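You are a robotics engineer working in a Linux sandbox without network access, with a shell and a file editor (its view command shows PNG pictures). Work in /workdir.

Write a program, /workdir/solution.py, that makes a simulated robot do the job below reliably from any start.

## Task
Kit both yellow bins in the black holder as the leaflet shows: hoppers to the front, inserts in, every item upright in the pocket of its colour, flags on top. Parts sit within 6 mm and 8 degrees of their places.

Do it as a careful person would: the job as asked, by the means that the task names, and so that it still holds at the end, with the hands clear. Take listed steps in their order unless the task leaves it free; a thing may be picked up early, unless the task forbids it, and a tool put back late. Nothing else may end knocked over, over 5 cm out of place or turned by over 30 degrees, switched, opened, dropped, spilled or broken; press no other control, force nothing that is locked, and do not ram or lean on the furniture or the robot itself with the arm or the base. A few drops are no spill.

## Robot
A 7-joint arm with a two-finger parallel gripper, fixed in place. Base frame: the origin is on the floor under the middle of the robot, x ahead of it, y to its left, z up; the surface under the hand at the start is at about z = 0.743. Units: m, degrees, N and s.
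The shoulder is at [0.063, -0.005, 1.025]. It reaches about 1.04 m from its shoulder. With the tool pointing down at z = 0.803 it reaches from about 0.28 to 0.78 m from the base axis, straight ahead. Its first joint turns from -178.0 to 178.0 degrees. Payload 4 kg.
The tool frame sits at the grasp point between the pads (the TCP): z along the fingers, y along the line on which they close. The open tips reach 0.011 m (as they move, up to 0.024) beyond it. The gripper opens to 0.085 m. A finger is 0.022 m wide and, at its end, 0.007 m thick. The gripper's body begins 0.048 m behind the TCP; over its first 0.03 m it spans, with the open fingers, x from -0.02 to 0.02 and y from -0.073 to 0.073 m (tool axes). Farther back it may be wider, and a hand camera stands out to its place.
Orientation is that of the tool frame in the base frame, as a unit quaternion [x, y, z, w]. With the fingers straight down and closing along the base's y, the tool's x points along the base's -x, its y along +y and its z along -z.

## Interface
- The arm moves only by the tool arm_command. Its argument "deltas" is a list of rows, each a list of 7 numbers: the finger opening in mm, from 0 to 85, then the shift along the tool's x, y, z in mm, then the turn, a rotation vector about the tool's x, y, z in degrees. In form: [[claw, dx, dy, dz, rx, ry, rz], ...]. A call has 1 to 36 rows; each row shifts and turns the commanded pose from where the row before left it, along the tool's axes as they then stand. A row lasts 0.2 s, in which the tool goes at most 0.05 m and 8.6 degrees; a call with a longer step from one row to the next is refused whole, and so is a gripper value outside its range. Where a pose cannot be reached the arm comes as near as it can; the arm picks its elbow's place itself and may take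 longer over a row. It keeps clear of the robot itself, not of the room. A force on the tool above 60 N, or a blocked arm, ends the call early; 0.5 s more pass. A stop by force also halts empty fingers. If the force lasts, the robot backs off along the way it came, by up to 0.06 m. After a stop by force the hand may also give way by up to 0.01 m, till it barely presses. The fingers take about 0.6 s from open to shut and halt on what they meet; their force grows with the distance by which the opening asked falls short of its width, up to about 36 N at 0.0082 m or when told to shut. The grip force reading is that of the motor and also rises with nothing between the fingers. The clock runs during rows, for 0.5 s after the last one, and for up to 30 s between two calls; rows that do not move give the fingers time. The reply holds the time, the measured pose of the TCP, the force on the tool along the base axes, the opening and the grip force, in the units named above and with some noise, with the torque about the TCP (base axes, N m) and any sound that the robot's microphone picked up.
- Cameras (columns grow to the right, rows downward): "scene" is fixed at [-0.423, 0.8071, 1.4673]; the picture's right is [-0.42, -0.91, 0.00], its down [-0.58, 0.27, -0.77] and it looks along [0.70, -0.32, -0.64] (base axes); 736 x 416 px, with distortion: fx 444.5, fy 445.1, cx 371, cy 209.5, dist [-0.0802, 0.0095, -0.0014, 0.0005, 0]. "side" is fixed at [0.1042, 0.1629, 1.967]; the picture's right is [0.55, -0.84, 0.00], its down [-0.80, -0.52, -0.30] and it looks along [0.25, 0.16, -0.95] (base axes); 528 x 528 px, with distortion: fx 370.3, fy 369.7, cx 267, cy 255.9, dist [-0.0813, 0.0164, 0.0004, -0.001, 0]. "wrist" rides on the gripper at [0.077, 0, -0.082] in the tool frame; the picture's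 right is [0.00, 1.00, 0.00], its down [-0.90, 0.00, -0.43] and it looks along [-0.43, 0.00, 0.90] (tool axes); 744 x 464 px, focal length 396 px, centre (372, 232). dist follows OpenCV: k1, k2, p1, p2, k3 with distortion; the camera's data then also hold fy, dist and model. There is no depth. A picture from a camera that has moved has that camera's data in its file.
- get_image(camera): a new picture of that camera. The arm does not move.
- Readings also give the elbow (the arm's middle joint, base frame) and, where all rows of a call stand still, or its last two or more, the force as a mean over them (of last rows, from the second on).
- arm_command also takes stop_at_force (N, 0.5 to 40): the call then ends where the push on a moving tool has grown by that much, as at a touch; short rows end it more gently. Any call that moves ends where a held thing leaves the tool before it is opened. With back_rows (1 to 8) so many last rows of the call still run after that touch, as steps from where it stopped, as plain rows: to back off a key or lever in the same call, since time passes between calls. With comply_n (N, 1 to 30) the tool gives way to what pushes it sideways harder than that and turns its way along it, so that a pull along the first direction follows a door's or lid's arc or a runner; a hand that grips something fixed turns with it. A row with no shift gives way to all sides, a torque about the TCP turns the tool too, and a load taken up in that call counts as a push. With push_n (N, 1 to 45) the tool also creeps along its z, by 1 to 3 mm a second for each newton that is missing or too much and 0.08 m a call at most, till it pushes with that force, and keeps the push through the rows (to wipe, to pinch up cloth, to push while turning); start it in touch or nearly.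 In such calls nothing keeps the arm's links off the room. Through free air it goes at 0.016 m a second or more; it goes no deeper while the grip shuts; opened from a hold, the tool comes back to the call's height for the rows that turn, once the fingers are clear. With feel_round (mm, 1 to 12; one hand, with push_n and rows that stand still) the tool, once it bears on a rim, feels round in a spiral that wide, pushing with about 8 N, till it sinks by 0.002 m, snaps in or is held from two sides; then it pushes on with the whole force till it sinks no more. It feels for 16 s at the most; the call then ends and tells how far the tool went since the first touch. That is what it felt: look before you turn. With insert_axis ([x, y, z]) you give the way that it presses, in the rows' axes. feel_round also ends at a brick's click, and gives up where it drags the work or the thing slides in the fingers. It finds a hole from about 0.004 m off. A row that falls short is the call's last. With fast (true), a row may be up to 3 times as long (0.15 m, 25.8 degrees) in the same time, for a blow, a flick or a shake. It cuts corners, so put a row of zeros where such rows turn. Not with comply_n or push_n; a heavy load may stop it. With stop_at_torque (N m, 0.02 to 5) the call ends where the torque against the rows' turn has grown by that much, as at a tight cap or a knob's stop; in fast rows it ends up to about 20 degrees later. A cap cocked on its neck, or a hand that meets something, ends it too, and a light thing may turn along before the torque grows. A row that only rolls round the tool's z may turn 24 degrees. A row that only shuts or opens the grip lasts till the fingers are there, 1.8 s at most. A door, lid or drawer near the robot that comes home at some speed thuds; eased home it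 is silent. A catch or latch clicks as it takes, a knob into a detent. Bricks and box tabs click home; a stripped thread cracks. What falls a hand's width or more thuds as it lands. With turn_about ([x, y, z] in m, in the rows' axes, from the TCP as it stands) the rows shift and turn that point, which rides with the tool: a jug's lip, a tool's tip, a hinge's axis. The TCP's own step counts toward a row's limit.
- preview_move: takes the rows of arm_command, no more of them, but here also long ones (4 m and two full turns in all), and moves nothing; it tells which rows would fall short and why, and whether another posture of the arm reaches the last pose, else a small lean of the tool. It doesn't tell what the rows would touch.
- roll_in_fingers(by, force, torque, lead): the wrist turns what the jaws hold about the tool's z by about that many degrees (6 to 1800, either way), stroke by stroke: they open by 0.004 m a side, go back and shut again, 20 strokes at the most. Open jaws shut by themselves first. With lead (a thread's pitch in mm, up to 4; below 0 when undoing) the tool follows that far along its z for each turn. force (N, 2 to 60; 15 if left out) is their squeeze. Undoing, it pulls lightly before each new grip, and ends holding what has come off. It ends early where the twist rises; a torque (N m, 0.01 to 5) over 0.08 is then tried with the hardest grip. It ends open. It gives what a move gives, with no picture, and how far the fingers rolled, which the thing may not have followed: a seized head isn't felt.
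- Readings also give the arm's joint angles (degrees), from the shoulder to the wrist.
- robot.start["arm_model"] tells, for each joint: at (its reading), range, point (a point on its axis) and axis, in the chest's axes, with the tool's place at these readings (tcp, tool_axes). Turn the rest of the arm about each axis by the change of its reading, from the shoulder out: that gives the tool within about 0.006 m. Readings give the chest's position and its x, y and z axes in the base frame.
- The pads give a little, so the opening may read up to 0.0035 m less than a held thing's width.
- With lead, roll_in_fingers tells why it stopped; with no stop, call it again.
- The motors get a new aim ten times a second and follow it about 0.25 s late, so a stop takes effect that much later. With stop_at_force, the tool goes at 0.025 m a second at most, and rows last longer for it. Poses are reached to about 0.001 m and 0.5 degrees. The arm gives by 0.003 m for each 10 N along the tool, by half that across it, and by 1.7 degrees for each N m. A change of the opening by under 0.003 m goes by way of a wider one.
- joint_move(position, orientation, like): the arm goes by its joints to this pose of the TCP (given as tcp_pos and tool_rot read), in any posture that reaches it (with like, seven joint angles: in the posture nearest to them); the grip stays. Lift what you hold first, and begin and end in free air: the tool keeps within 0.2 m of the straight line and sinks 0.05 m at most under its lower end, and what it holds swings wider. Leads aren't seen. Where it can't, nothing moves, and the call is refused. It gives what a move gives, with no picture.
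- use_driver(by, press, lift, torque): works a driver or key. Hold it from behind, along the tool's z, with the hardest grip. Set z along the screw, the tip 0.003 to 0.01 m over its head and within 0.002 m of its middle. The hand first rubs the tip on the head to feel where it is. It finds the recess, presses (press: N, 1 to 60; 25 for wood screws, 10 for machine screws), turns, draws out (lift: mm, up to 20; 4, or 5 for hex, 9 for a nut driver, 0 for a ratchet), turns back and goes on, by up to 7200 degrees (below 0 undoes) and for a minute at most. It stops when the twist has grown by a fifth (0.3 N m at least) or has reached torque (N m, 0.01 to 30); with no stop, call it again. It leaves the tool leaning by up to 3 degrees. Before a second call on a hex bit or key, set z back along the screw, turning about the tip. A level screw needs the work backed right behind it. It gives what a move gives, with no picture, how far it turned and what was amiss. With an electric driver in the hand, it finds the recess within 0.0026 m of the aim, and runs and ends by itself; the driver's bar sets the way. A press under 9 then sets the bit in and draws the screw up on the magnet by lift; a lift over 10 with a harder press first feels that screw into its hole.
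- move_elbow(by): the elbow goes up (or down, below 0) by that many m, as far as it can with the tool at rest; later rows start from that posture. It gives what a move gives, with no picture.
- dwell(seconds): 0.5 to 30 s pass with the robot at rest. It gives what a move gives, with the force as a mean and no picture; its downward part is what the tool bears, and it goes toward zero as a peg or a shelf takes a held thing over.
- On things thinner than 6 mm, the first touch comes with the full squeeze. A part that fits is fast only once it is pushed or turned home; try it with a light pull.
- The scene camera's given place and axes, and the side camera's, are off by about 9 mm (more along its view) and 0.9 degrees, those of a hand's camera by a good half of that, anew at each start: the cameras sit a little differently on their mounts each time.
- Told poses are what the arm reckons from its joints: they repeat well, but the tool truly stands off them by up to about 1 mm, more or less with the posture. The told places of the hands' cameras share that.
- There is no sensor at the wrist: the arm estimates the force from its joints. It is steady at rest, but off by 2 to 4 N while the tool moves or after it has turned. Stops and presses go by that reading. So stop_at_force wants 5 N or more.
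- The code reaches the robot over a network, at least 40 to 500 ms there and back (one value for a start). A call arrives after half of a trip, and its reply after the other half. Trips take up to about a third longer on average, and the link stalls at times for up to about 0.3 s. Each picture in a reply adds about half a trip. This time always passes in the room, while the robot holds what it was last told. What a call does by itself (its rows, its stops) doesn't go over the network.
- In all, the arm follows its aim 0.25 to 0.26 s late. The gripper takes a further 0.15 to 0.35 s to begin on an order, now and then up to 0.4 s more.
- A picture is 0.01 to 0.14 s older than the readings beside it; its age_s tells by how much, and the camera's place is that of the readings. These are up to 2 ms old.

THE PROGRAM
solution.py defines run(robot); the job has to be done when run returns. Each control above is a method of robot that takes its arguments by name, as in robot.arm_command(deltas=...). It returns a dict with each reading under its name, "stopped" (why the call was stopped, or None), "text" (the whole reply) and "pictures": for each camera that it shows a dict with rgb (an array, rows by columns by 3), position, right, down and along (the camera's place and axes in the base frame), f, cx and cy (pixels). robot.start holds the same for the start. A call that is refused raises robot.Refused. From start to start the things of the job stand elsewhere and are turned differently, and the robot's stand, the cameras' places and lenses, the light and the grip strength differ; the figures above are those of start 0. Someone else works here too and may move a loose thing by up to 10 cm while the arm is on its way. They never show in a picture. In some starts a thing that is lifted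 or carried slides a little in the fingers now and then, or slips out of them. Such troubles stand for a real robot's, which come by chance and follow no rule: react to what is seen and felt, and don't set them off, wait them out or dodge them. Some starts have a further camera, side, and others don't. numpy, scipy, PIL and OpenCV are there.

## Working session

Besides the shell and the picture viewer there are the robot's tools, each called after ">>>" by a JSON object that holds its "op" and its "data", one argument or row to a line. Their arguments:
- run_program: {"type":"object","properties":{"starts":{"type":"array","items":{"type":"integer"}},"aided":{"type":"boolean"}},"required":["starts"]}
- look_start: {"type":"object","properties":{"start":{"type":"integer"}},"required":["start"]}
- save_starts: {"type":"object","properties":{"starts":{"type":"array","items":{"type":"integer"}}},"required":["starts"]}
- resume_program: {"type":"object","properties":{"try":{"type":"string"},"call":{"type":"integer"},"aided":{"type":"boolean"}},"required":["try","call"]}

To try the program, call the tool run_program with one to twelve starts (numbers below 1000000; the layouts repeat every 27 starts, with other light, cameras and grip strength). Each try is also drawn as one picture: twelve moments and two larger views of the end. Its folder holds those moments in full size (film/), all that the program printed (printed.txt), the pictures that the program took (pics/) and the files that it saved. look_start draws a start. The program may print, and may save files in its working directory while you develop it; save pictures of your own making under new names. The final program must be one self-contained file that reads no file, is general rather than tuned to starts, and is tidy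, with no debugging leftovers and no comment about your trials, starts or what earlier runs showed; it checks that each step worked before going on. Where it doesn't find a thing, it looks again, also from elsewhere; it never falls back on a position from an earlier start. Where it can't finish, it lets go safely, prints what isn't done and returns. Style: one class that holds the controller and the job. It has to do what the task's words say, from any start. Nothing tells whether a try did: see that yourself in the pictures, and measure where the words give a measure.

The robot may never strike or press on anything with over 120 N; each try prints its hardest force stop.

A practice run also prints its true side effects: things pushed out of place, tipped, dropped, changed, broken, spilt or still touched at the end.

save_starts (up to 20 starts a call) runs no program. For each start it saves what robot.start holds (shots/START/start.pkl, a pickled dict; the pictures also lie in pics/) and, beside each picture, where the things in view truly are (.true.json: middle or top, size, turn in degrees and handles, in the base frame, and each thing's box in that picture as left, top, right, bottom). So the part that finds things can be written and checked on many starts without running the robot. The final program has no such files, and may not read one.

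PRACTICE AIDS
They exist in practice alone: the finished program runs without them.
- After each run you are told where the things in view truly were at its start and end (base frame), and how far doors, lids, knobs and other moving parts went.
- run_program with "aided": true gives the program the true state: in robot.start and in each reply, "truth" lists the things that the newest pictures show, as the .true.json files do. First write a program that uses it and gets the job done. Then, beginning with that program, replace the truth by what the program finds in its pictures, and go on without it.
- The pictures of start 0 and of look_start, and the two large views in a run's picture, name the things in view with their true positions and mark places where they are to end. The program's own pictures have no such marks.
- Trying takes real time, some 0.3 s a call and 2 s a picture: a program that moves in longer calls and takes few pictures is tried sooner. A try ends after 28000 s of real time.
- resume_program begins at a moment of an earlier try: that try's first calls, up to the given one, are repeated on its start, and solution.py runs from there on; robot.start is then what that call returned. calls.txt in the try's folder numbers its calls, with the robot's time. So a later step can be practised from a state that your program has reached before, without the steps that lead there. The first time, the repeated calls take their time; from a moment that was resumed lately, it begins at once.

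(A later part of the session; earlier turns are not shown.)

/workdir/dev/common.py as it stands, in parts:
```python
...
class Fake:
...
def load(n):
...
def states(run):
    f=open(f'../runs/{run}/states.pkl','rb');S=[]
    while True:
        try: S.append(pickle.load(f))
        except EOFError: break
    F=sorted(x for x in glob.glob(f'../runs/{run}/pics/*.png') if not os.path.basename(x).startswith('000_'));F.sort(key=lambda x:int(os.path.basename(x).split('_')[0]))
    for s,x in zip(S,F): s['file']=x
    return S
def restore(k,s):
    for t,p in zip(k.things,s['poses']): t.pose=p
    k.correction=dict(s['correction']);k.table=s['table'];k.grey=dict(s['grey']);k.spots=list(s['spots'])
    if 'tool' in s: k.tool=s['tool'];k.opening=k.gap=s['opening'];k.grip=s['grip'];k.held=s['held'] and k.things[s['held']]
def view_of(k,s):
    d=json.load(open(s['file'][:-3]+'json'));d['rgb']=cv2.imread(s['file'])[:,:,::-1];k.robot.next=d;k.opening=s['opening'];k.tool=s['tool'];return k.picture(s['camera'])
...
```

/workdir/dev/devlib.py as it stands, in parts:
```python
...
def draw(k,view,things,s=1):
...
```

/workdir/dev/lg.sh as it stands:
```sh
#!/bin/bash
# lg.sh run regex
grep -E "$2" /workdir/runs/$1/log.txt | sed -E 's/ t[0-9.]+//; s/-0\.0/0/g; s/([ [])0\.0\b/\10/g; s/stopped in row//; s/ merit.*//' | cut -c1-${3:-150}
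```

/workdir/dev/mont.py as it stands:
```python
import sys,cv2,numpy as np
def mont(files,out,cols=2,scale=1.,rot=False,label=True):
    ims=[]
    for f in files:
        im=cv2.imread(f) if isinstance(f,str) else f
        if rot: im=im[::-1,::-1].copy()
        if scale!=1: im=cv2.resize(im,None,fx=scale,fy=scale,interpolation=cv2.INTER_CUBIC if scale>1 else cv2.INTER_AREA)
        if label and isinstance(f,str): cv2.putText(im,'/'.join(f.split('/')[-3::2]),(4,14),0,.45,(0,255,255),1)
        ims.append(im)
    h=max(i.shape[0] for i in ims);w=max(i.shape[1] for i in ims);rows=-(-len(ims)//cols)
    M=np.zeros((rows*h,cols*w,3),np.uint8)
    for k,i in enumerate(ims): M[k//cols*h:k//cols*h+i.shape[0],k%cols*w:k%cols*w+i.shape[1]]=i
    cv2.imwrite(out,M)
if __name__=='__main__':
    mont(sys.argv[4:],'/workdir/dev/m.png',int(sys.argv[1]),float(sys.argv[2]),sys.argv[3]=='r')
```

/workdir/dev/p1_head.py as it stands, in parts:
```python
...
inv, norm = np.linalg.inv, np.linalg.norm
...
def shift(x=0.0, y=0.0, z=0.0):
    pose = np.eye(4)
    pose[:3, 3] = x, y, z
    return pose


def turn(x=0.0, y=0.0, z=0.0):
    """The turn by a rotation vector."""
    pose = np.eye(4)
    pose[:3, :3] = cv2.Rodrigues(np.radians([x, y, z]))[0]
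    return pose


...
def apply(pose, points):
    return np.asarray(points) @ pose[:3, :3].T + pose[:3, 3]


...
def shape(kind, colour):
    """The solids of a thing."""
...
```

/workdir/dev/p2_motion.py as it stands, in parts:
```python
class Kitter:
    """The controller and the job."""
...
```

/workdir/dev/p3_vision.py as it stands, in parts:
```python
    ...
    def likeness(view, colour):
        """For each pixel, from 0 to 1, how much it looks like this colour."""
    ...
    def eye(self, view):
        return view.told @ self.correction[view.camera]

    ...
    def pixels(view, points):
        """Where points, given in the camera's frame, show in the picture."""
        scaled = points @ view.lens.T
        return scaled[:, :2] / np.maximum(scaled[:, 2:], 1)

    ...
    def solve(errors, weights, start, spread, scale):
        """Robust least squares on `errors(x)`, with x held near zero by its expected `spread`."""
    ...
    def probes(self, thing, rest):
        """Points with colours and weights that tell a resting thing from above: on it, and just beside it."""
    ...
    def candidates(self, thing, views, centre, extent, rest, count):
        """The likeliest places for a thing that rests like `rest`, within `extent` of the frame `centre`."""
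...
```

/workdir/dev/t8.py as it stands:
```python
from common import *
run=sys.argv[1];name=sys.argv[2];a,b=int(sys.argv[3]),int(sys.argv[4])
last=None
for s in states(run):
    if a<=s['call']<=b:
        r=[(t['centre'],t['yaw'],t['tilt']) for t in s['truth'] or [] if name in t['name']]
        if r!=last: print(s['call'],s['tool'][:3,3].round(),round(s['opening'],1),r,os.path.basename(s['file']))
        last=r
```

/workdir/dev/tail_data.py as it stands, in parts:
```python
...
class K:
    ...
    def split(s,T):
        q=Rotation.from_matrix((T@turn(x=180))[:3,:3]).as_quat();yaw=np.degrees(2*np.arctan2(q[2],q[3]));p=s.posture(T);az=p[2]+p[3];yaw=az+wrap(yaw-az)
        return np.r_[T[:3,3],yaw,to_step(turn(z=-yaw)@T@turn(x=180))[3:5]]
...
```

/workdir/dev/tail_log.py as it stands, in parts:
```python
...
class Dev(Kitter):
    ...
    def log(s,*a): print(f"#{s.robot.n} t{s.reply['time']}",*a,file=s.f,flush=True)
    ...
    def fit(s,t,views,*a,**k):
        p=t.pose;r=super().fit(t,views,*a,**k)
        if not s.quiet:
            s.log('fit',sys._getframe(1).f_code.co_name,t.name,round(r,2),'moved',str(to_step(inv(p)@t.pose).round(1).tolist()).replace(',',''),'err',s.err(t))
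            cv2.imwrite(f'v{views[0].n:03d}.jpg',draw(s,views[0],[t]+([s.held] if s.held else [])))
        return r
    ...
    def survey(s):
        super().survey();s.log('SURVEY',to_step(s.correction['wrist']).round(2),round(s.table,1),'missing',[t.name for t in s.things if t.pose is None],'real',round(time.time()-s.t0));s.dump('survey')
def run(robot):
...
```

View /workdir/dev/m.png

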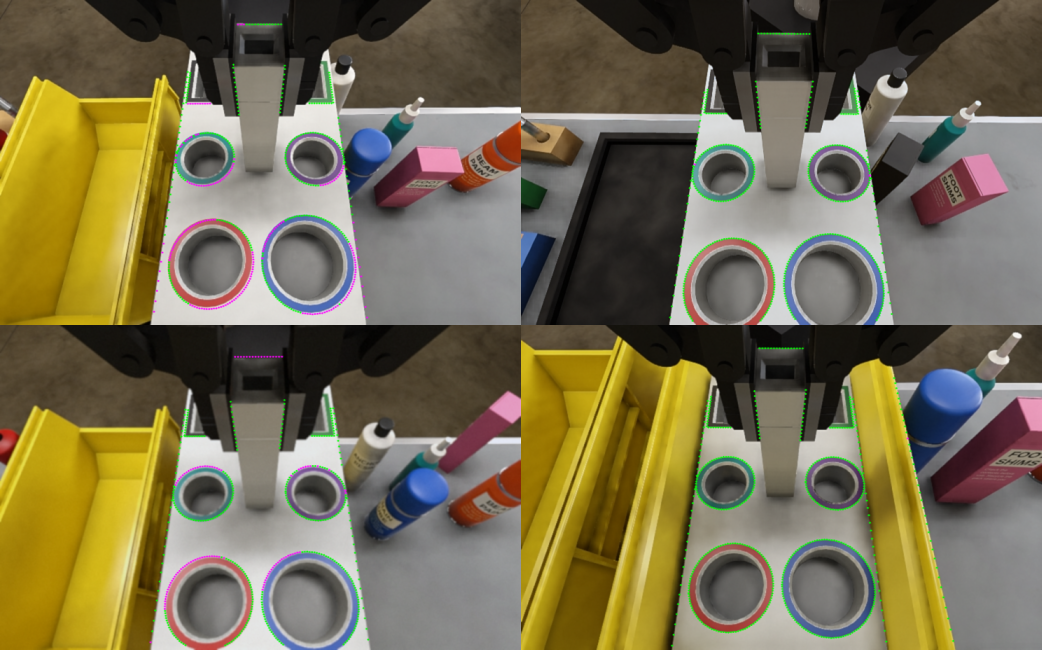

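```bash
cd /workdir/dev; grep REFUSED ../runs/014_start4/log.txt | sed 's/\.0//g' | cut -c1-130 ; ls ../shots/4/pics; python3 mont.py 2 1 n ../shots/4/pics/*.png
```

```text
#0 t0 REFUSED joint_move [80, 18, 3, 80, -1, 82, 102] [100, 7, 0, 88, 5, 61, -11] it found no way there; nothing moved
#0 t0 REFUSED joint_move [80, 18, 3, 80, -1, 82, 102] [90, 13, 2, 84, 2, 71, 46] it found no way there; nothing moved
#0 t0 REFUSED joint_move [80, 18, 3, 80, -1, 82, 102] [90, 10, 1, 82, 1, 75, 46] it found no way there; nothing moved
#0 t0 REFUSED joint_move [80, 18, 3, 80, -1, 82, 102] [90, 8, 1, 80, 1, 79, 46] it found no way there; nothing moved
#0 t0 REFUSED joint_move [80, 18, 3, 80, -1, 82, 102] [90, 5, 0, 78, 0, 85, 46] it found no way there; nothing moved
#1 t3.8 REFUSED joint_move [89, 14, 5, 82, 0, 75, 65] [93, 11, 1, 85, 3, 68, 27] it found no way there; nothing moved
#1 t3.8 REFUSED joint_move [89, 14, 5, 82, 0, 75, 65] [93, 10, 2, 82, 1, 75, 40] it found no way there; nothing moved
#1 t3.8 REFUSED joint_move [89, 14, 5, 82, 0, 75, 65] [93, 8, 1, 81, 1, 79, 40] it found no way there; nothing moved
#1 t3.8 REFUSED joint_move [89, 14, 5, 82, 0, 75, 65] [93, 5, 0, 78, 0, 85, 40] it found no way there; nothing moved
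#1 t3.8 REFUSED joint_move [89, 14, 5, 82, 0, 75, 65] [91, 13, 4, 84, 1, 72, 50] it found no way there; nothing moved
#1 t3.8 REFUSED joint_move [89, 14, 5, 82, 0, 75, 65] [91, 11, 3, 82, 1, 76, 50] it found no way there; nothing moved
#1 t3.8 REFUSED joint_move [89, 14, 5, 82, 0, 75, 65] [91, 8, 2, 80, 0, 80, 50] it found no way there; nothing moved
#1 t3.8 REFUSED joint_move [89, 14, 5, 82, 0, 75, 65] [91, 5, 0, 78, 0, 85, 50] it found no way there; nothing moved
000_scene.json
000_scene.png
000_scene.true.json
000_side.json
000_side.png
000_side.true.json
000_wrist.json
000_wrist.png
000_wrist.true.json
```

View /workdir/dev/m.png

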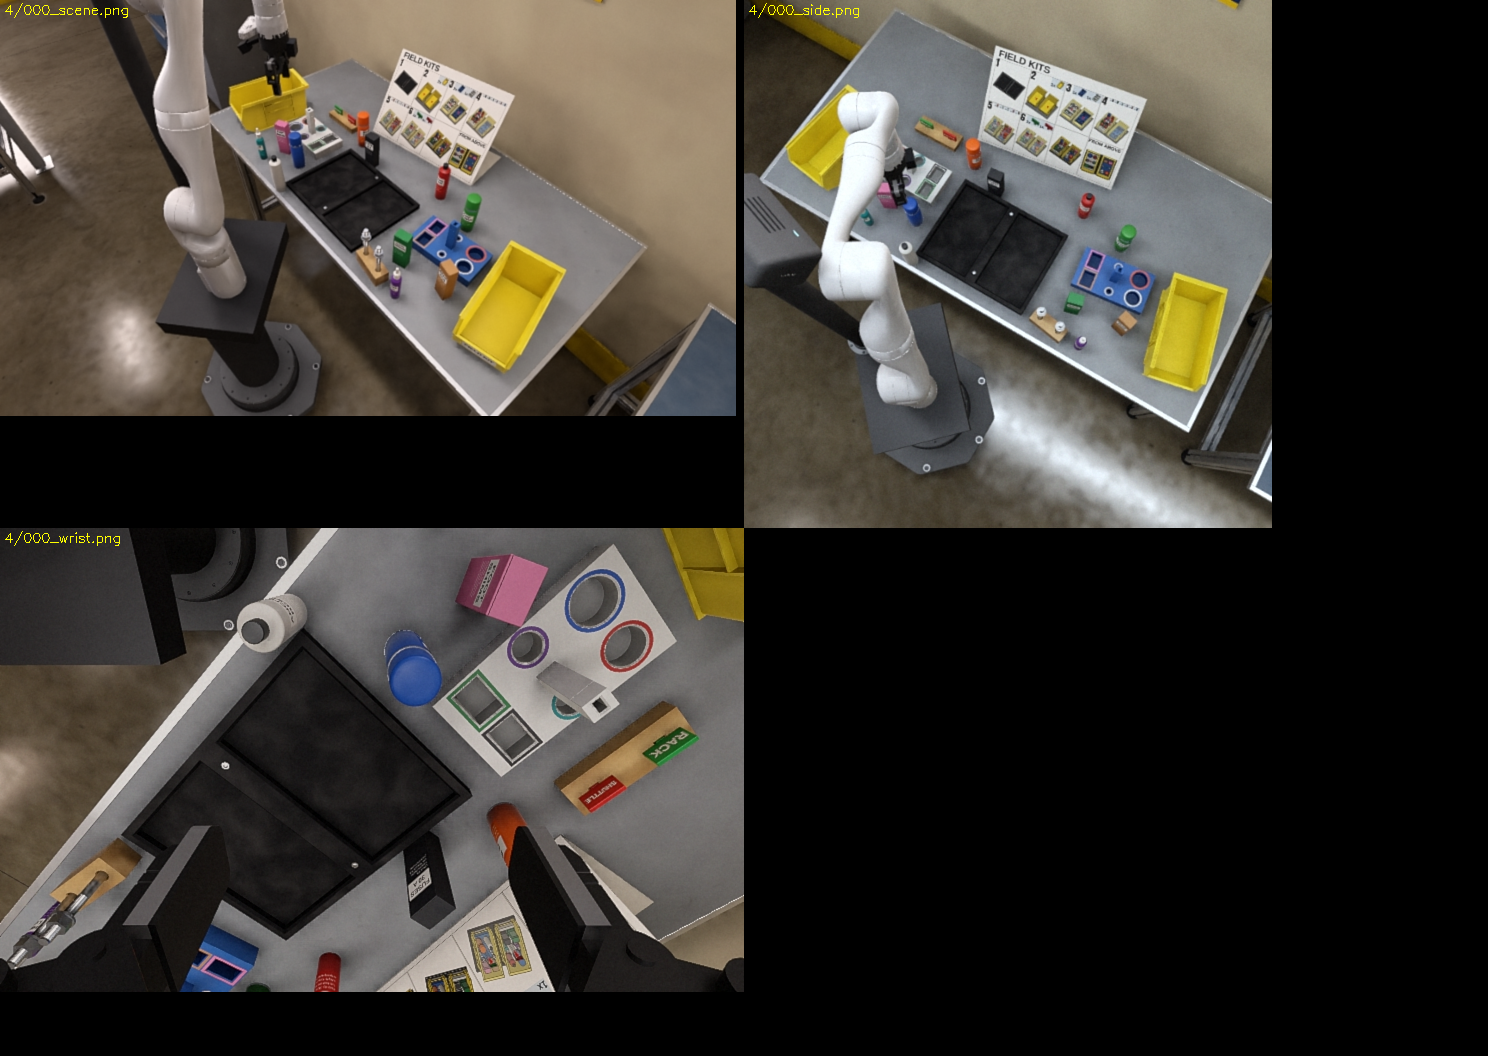

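```bash
cd /workdir/dev; cat > t7.py <<'E'
from common import *
L=[]
for f in sorted(glob.glob('../shots/*/pics/000_s*e.json')):
    d=json.load(open(f));R=np.array([d['right'],d['down'],d['along']]);p=R@(np.array([-.1,.3,1.55])-d['position'])
    im=cv2.imread(f[:-4]+'png');u,v=p[0]/p[2]*d['f']+d['cx'],p[1]/p[2]*d['f']+d['cy']
    m=min(u,v,im.shape[1]-u,im.shape[0]-v)
    if p[2]>.1: L.append((round(m),f,np.round(d['position'],2).tolist()))
L.sort(reverse=True)
for l in L[:6]: print(l)
mont([l[1][:-4]+'png' for l in L[:6]],'m.png',3,.8)
E
python3 t7.py
```

```text
Traceback (most recent call last):
  File "/workdir/dev/t7.py", line 4, in <module>
    d=json.load(open(f));R=np.array([d['right'],d['down'],d['along']]);p=R@(np.array([-.1,.3,1.55])-d['position'])
                                     ~^^^^^^^^^
KeyError: 'right'
```

View /workdir/dev/m.png

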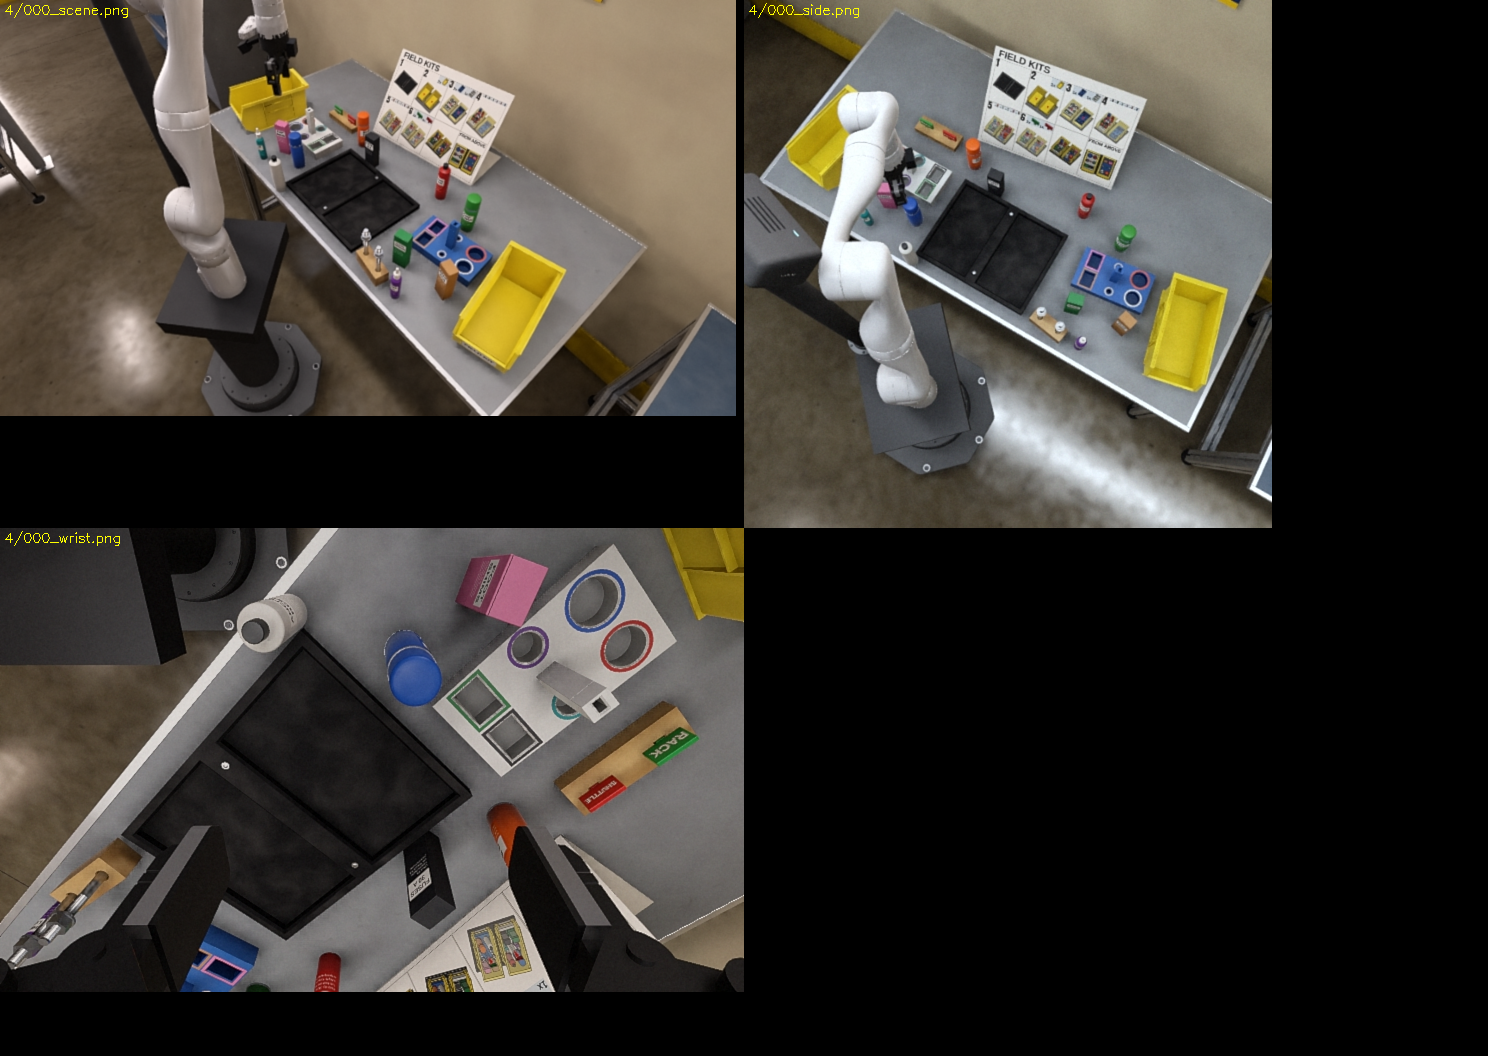

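```bash
cd /workdir/dev; sed -i "s/    d=json.load(open(f));R=/    if 'true' in f: continue\n    d=json.load(open(f));R=/" t7.py; python3 t7.py
```

```text
(193, '../shots/5/pics/000_scene.json', [-0.37, 0.49, 2.1])
(154, '../shots/31/pics/000_side.json', [-0.11, 0.09, 2.3])
(140, '../shots/11/pics/000_scene.json', [-0.47, 0.56, 1.94])
(136, '../shots/25/pics/000_side.json', [-0.09, 0.08, 2.33])
(134, '../shots/14/pics/000_scene.json', [-0.82, 0.65, 2.18])
(120, '../shots/7/pics/000_side.json', [-0.09, 0.24, 2.31])
```

View /workdir/dev/m.png

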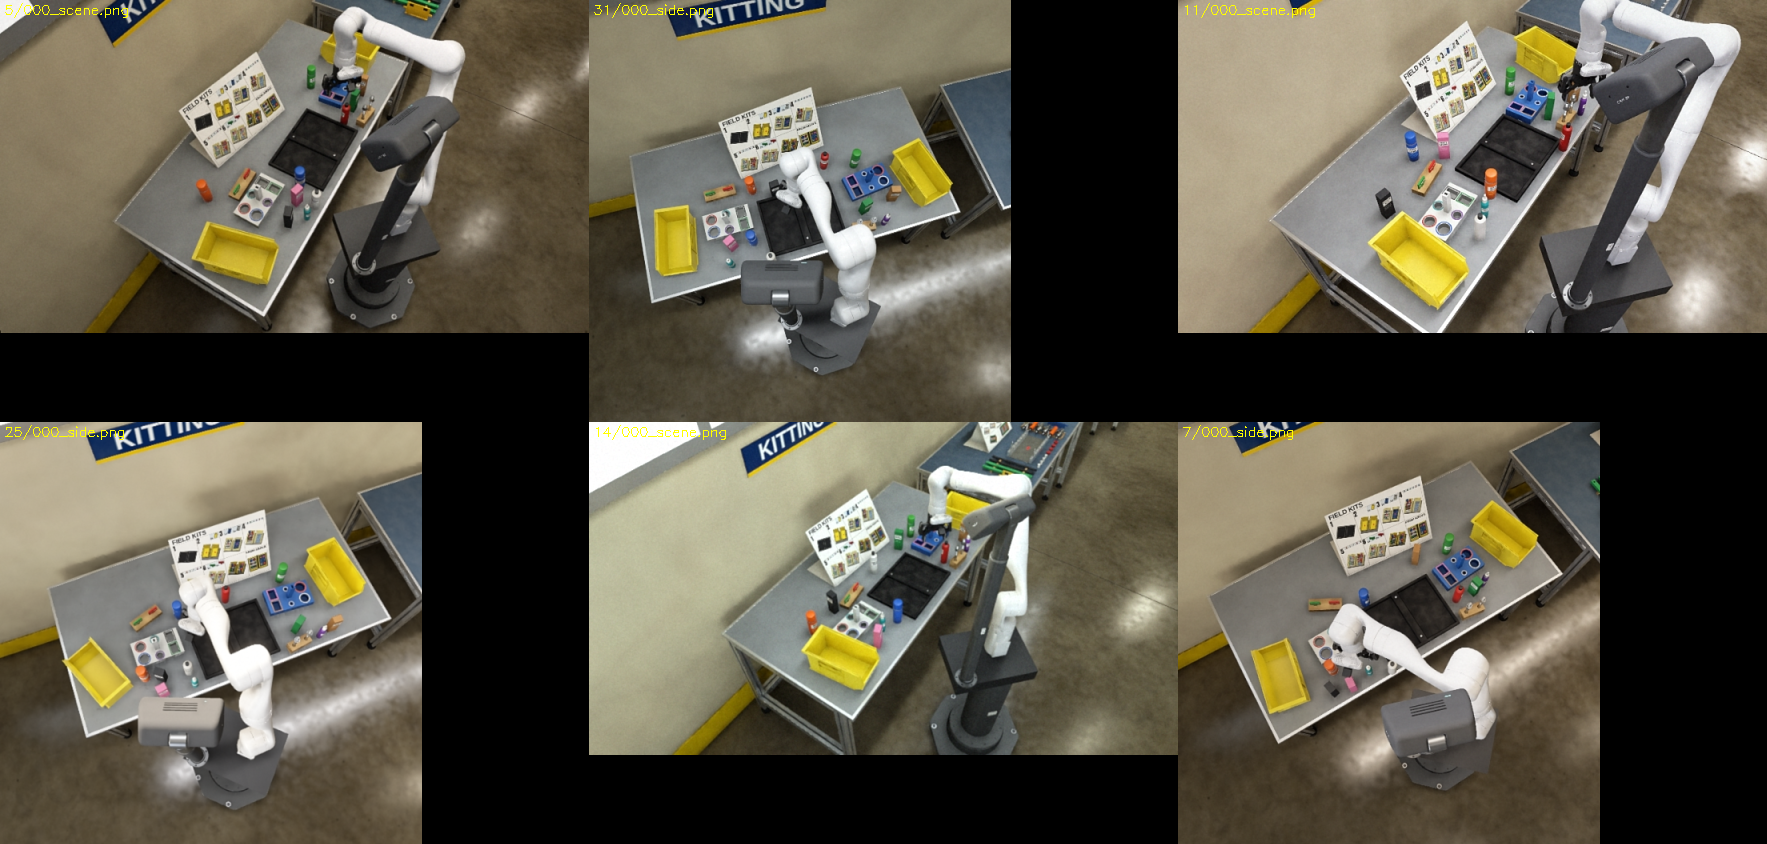

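```bash
cd /workdir/dev; cat > t7.py <<'E'
from common import *
V={5:('scene',0,0),31:('side',589,0),11:('scene',1178,0),25:('side',0,422),14:('scene',589,422),7:('side',1178,422)}
def ray(n,p):
    c,x,y=V[n];d=json.load(open(f'../shots/{n}/pics/000_{c}.json'));K=np.array([[d['f'],0,d['cx']],[0,d.get('fy',d['f']),d['cy']],[0,0,1]])
    q=cv2.undistortPoints(np.array([[[(p[0]-x)/.8,(p[1]-y)/.8]]]),K,np.array(d.get('dist',[0]*5),float))[0,0]
    r=np.array([d['right'],d['down'],d['along']]).T@np.r_[q,1];return np.array(d['position'])*1000,r/norm(r)
def tri(O):
    A=np.zeros((3,3));b=np.zeros(3)
    for n,p in O.items():
        o,r=ray(n,p);M=np.eye(3)-np.outer(r,r);A+=M;b+=M@o
    x=np.linalg.solve(A,b);return x.round(),[round(norm(np.cross(x-ray(n,p)[0],ray(n,p)[1]))) for n,p in O.items()]
c=tri({31:(783,282),25:(181,722),7:(1428,724),11:(1652,80),5:(410,133),14:(1000,517)});print('centre',c)
print('foot',tri({31:(790,320),25:(197,754),11:(1581,298),5:(364,264)}))
for n,ps in {31:((742,282),(823,282),(783,261),(783,304)),25:((140,722),(222,722),(181,698),(181,746)),7:((1385,733),(1471,715))}.items():
    print(n,[(o+r*(c[0][2]-o[2])/r[2]).round()[:2] for o,r in (ray(n,p) for p in ps)])
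k=Kitter(Fake(4));print(k.arm['point'].round(3))
def links(a):
    a=np.array(a,float);P=[];T=k.chest.copy()
    for point,axis,ch in zip(1000*k.arm['point'],k.arm['axis'],a-k.arm['at']):
        P.append(apply(T,point));T=T@shift(*point)@turn(*axis*ch)@shift(*-point)
    return np.array(P)
for tag,a in [('ok',[80,18,3,80,-1,82,102]),('ok',[89,14,5,82,0,75,65]),('ok',[96,24,-3,86,1,70,81]),('no',[90,13,2,84,2,71,46]),('no',[91,13,4,84,1,72,50]),('no',[100,7,0,88,5,61,-11])]:
    P=links(a);S=np.vstack([np.linspace(P[1],P[3],20),np.linspace(P[3],P[5],20)]);d=norm(S-c[0],axis=1);print(tag,d.min().round(),S[d.argmin()].round(),P[3].round(),P[5].round())
E
python3 t7.py
```

```text
centre (array([ -23.,  185., 1522.]), [5, 5, 3, 6, 9, 10])
foot (array([-57., 169., 776.]), [13, 3, 12, 9])
31 [array([-59., 263.]), array([ 21., 115.]), array([ 20., 209.]), array([-57., 166.])]
25 [array([-62., 259.]), array([  6., 106.]), array([ 17., 204.]), array([-70., 162.])]
7 [array([-63., 261.]), array([ 11., 105.])]
[[ 0.06   0.    -0.128]
 [ 0.065 -0.001  0.   ]
 [ 0.082  0.063  0.2  ]
 [ 0.087  0.13   0.399]
 [ 0.126  0.333  0.37 ]
 [ 0.149  0.435  0.355]
 [ 0.149  0.435  0.187]]
ok 157.0 [  91.  144. 1423.] [  88.  127. 1425.] [ 151.  432. 1381.]
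ok 136.0 [  73.  168. 1426.] [  67.  102. 1433.] [  93.  414. 1400.]
ok 134.0 [  47.  171. 1410.] [  47.  171. 1410.] [  -6.  461. 1302.]
no 132.0 [  66.  177. 1425.] [  65.   95. 1435.] [  70.  407. 1397.]
no 132.0 [  66.  177. 1425.] [  64.   95. 1435.] [  73.  407. 1397.]
no 106.0 [  31.  181. 1431.] [  56.   51. 1443.] [  -5.  359. 1415.]
```

```bash
cd /workdir/dev
./lg.sh 013_start2 "SAY|SURVEY|find (teal|pink)" 140; echo; ./lg.sh 013_start3 "SURVEY|black carton" 140; echo; for s in 0 1 2 3 11; do ./lg.sh 013_start$s "find (white cartridge|black holder)" 80 | tr '\n' ' '; echo; done
```

```text
#21 find teal bottle 0.81 [-0.5 0.7 0.1 0 0 0]
#21 find pink carton 0.92 [-0.1 0.3 0.1 0.4 0 0]
#31 SURVEY [ 1.67  2.88  7.43 -0.32 -0.46 -0.18] 740.0 missing [] real 91
#41 SAY yellow bin: slipped out of the fingers
#68 SAY yellow bin: no way to take it
#421 SAY red flag: not seen in its place
#441 SAY Not done: ['yellow bin', 'teal bottle', 'pink carton']

#20 find black carton 0.26 
#30 find black carton 0.71 [-1.1 -0.2 0.4 1.1 0 0]
#30 SURVEY [-1.02  0.12  1.5  -0.24  0.18  0.17] 740.5 missing [] real 83
#204 PICK black carton tilt 0 at [-0. -0.] w 28 final True
#207 fit pick black carton 0.14 moved [1.4 0.5 0 0 0 -6.9] err [7.8 10.1 0.5 -2.4 0 0]
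#207 SAY black carton: not where it was
#215 find black carton 0.08 
#233 find black carton 0.11 
#243 find black carton 0.1 
#253 find black carton 0.25 
#253 SAY black carton: not to be seen
#261 find black carton 0.05 
#279 find black carton 0.1 
#289 find black carton 0.11 
#299 find black carton 0.26 
#299 SAY black carton: not to be seen
#307 find black carton 0.06 
#325 find black carton 0.42 
#335 find black carton 0.47 [-0.7 0.1 0.5 1.4 0 0]
#335 PICK black carton tilt 0 at [-0. -0.] w 28 final True
#338 fit pick black carton 0.65 moved [0.5 0.4 0 0 0 -0.2] err [-0.1 0.1 0.5 1.2 0 0]
#340 fit pick black carton 0.69 moved [-0.2 -0.4 0 0 0 -0.7] err [-0.5 -0.1 0.5 0.6 0 0]
#346 fit aim black carton 0.89 moved [0.8 0.3 -0.8 0.2 -0.3 0] err [0.2 -0.7 -0.2 -0.5 0.5 0]
#348 fit aim black carton 0.81 moved [0.6 0.1 -0.2 0 -0.3 0] err [0.2 -1.6 -0.3 -0.5 0.3 0]
#354 fit put black carton 0.62 moved [-0.6 -0.9 0 0 0 0] err [-0.2 -1.1 0.6 0.5 0 0]

#2 find black holder 0.78  #20 find white cartridge 0.91 [-0.5 -0.6 1.1 0 0 0] 
#2 find black holder 0.84  #22 find white cartridge 0.8 [-0.9 -0.3 1.0 0 0 0] 
#2 find black holder 0.92  #21 find white cartridge 0.83 [-0.4 -0.2 0.6 0 0 0] 
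#2 find black holder 0.88  #20 find white cartridge 0.74 [-0.2 -0.3 0.9 0 0 0] 
#2 find black holder 0.66  #21 find white cartridge 0.06  #31 find white cartridge 0.02  #31 find white cartridge 0.04  #41 find white cartridge 0.14  #41 find white cartridge 0.12  
```

```bash
cd /workdir/dev; python3 t8.py 013_start3 fuse 0 330;  ./lg.sh 013_start2 "fit put (teal|pink|white ins|blue ins)" 140; cat > t7.py <<'E'
from common import *
ims=[]
S=states('013_start3');k=Kitter(Fake(0))
for s in [s for s in S if s['call'] in(207,211,213)]:
    restore(k,s);v=view_of(k,s);ims+=[draw(k,v,[]),cv2.cvtColor((k.likeness(v,'black')*255).astype(np.uint8),8)]
S=states('013_start11')
for s in [S[i] for i in(2,8,11)]:
    restore(k,s);v=view_of(k,s);ims+=[draw(k,v,[]),cv2.cvtColor((k.likeness(v,'bright')*255).astype(np.uint8),8)]
mont(ims[0:6:2]+ims[1:6:2]+ims[6::2]+ims[7::2],'m.png',3,.65,True)
E
python3 t7.py
```

```text
2 [ 346.  346. 1137.] 85.1 [([0.245, 0.294, 0.799], 145.0, 0)] 003_wrist.png
44 [391. 350. 918.] 11.5 [([0.244, 0.293, 0.799], 145.0, 2)] 057_wrist.png
52 [ 391.  349. 1026.] 17.7 [([0.235, 0.284, 0.799], 144.0, 0)] 067_wrist.png
#87 fit put white insert 0.99 moved [-0.3 0.5 0 0 0 -0.1] err [-0.7 -0.1 0.1 0.2 0 0]
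#107 fit put blue insert 0.95 moved [0.8 -0.2 0 0 0 -0.1] err [-0.7 -0.2 0.1 -0.4 0 0]
#145 fit put teal bottle 0.61 moved [-4.4 -0.6 0 0 0 2.5] err [-3.0 3.8 0.1 0 0 0]
#339 fit put pink carton 0.94 moved [0.8 0.8 0 0 0 -0.2] err [-1.3 0.7 0 -0.2 0 0]
#358 fit put pink carton 0.94 moved [-0.2 0.8 0 0 0 -0.3] err [-0.8 0.8 0 -0.3 0 0]
#377 fit put pink carton 0.94 moved [-0.2 0.4 0 0 0 0.1] err [-0.5 0.6 0 0.1 0 0]
#396 fit put pink carton 0.94 moved [-0.2 1.3 0 0 0 -0.4] err [-1.3 0.1 0 -0.4 0 0]
```

View /workdir/dev/m.png

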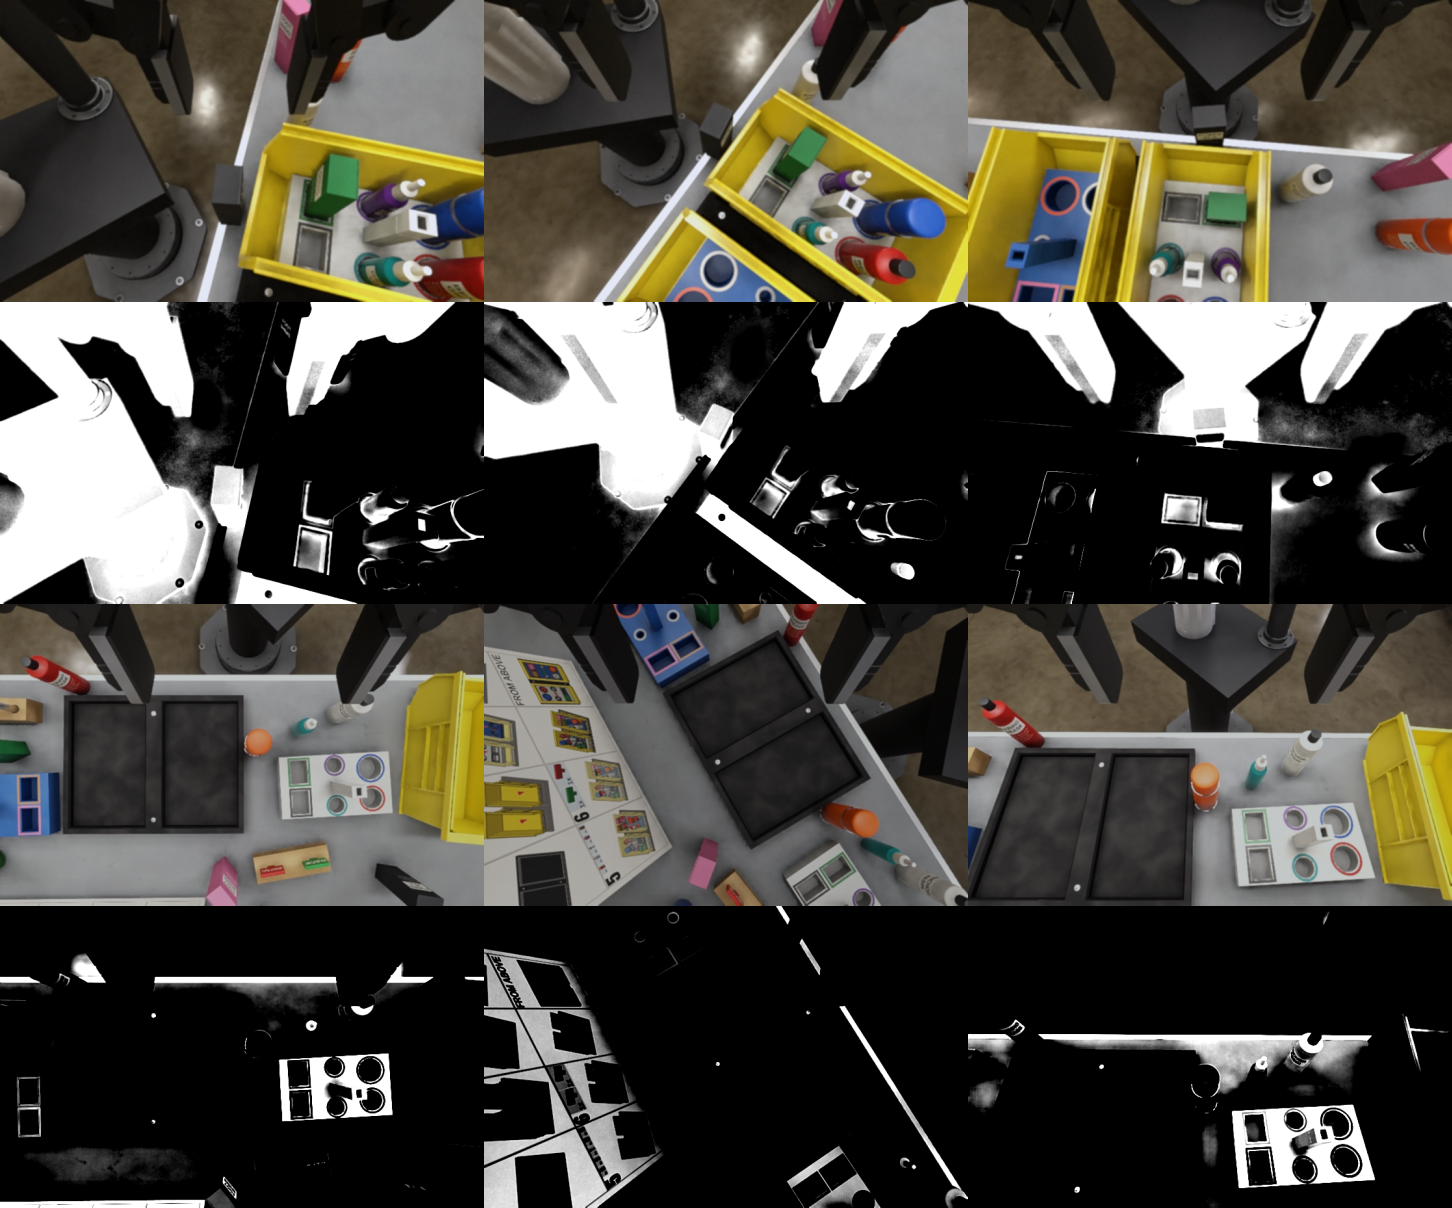

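```bash
cd /workdir/dev; cat >> common.py <<'E'
def surveyed(run):
    """Kitter after the survey, its views, and the truth."""
    k=Kitter(Fake(int(run.split('start')[1])%27));D=pickle.load(open(f'../runs/{run}/survey.pkl','rb'));restore(k,D)
    n=int([l for l in open(f'../runs/{run}/log.txt') if 'SURVEY' in l][0].split()[0][1:])
    S=[s for s in states(run) if s['call']<=n];V=[view_of(k,s) for s in S];return k,V,S[0]['truth']
E
cat > t7.py <<'E'
from common import *
k,V,tr=surveyed('013_start11');t=k.items[8];c=[x for x in tr if 'resin' in x['name']][0]['centre'];print(c,len(V),[x.name for x in k.things if x.pose is None])
for W in (V[:10],V[10:15],V):
    print([p[:2,3].round().tolist() for p in k.candidates(t,W,k.holder.pose@shift(y=110),(750,350),np.eye(4),12)])
P=shift(c[0]*1000,c[1]*1000,740);pr=k.probes(t,np.eye(4))
for v in V[:15]:
    px=k.pixels(v,apply(inv(k.eye(v))@P,[p for p,_,_ in pr]))
    if (px>0).all() and (px<(743,463)).all():
        L=np.array([k.likeness(v,col)[round(q[1]),round(q[0])] for q,(_,col,_) in zip(px,pr)]);key=np.array([f'{col}{"+" if w>0 else "-"}' for _,col,w in pr])
        print({str(g):round(float(L[key==g].mean()),2) for g in sorted(set(key))})
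t.pose=P;print(k.fit(t,V[:10]))
E
python3 t7.py
```

```text
[0.199, 0.412, 0.806] 20 ['white cartridge']
[[786.0, 561.0], [254.0, 186.0], [254.0, 190.0], [256.0, 188.0], [252.0, 196.0], [254.0, 194.0], [256.0, 192.0], [258.0, 190.0], [252.0, 200.0], [254.0, 198.0], [256.0, 196.0], [258.0, 194.0]]
[[252.0, 162.0], [254.0, 160.0], [256.0, 158.0], [258.0, 156.0], [260.0, 154.0], [250.0, 169.0], [254.0, 164.0], [256.0, 162.0], [258.0, 160.0], [260.0, 158.0], [256.0, 167.0], [258.0, 164.0]]
[[1075.0, -122.0], [1032.0, -160.0], [165.0, 249.0], [233.0, 194.0], [235.0, 192.0], [243.0, 184.0], [233.0, 198.0], [235.0, 196.0], [233.0, 203.0], [241.0, 194.0], [245.0, 190.0], [247.0, 192.0]]
{'black+': 0.73, 'bright+': 0.55, 'bright-': 0.08}
{'black+': 0.59, 'bright+': 0.37, 'bright-': 0.01}
{'black+': 0.77, 'bright+': 0.77, 'bright-': 0.09}
{'black+': 0.63, 'bright+': 0.62, 'bright-': 0.41}
{'black+': 0.68, 'bright+': 0.89, 'bright-': 0.4}
0.7922077922077922
```

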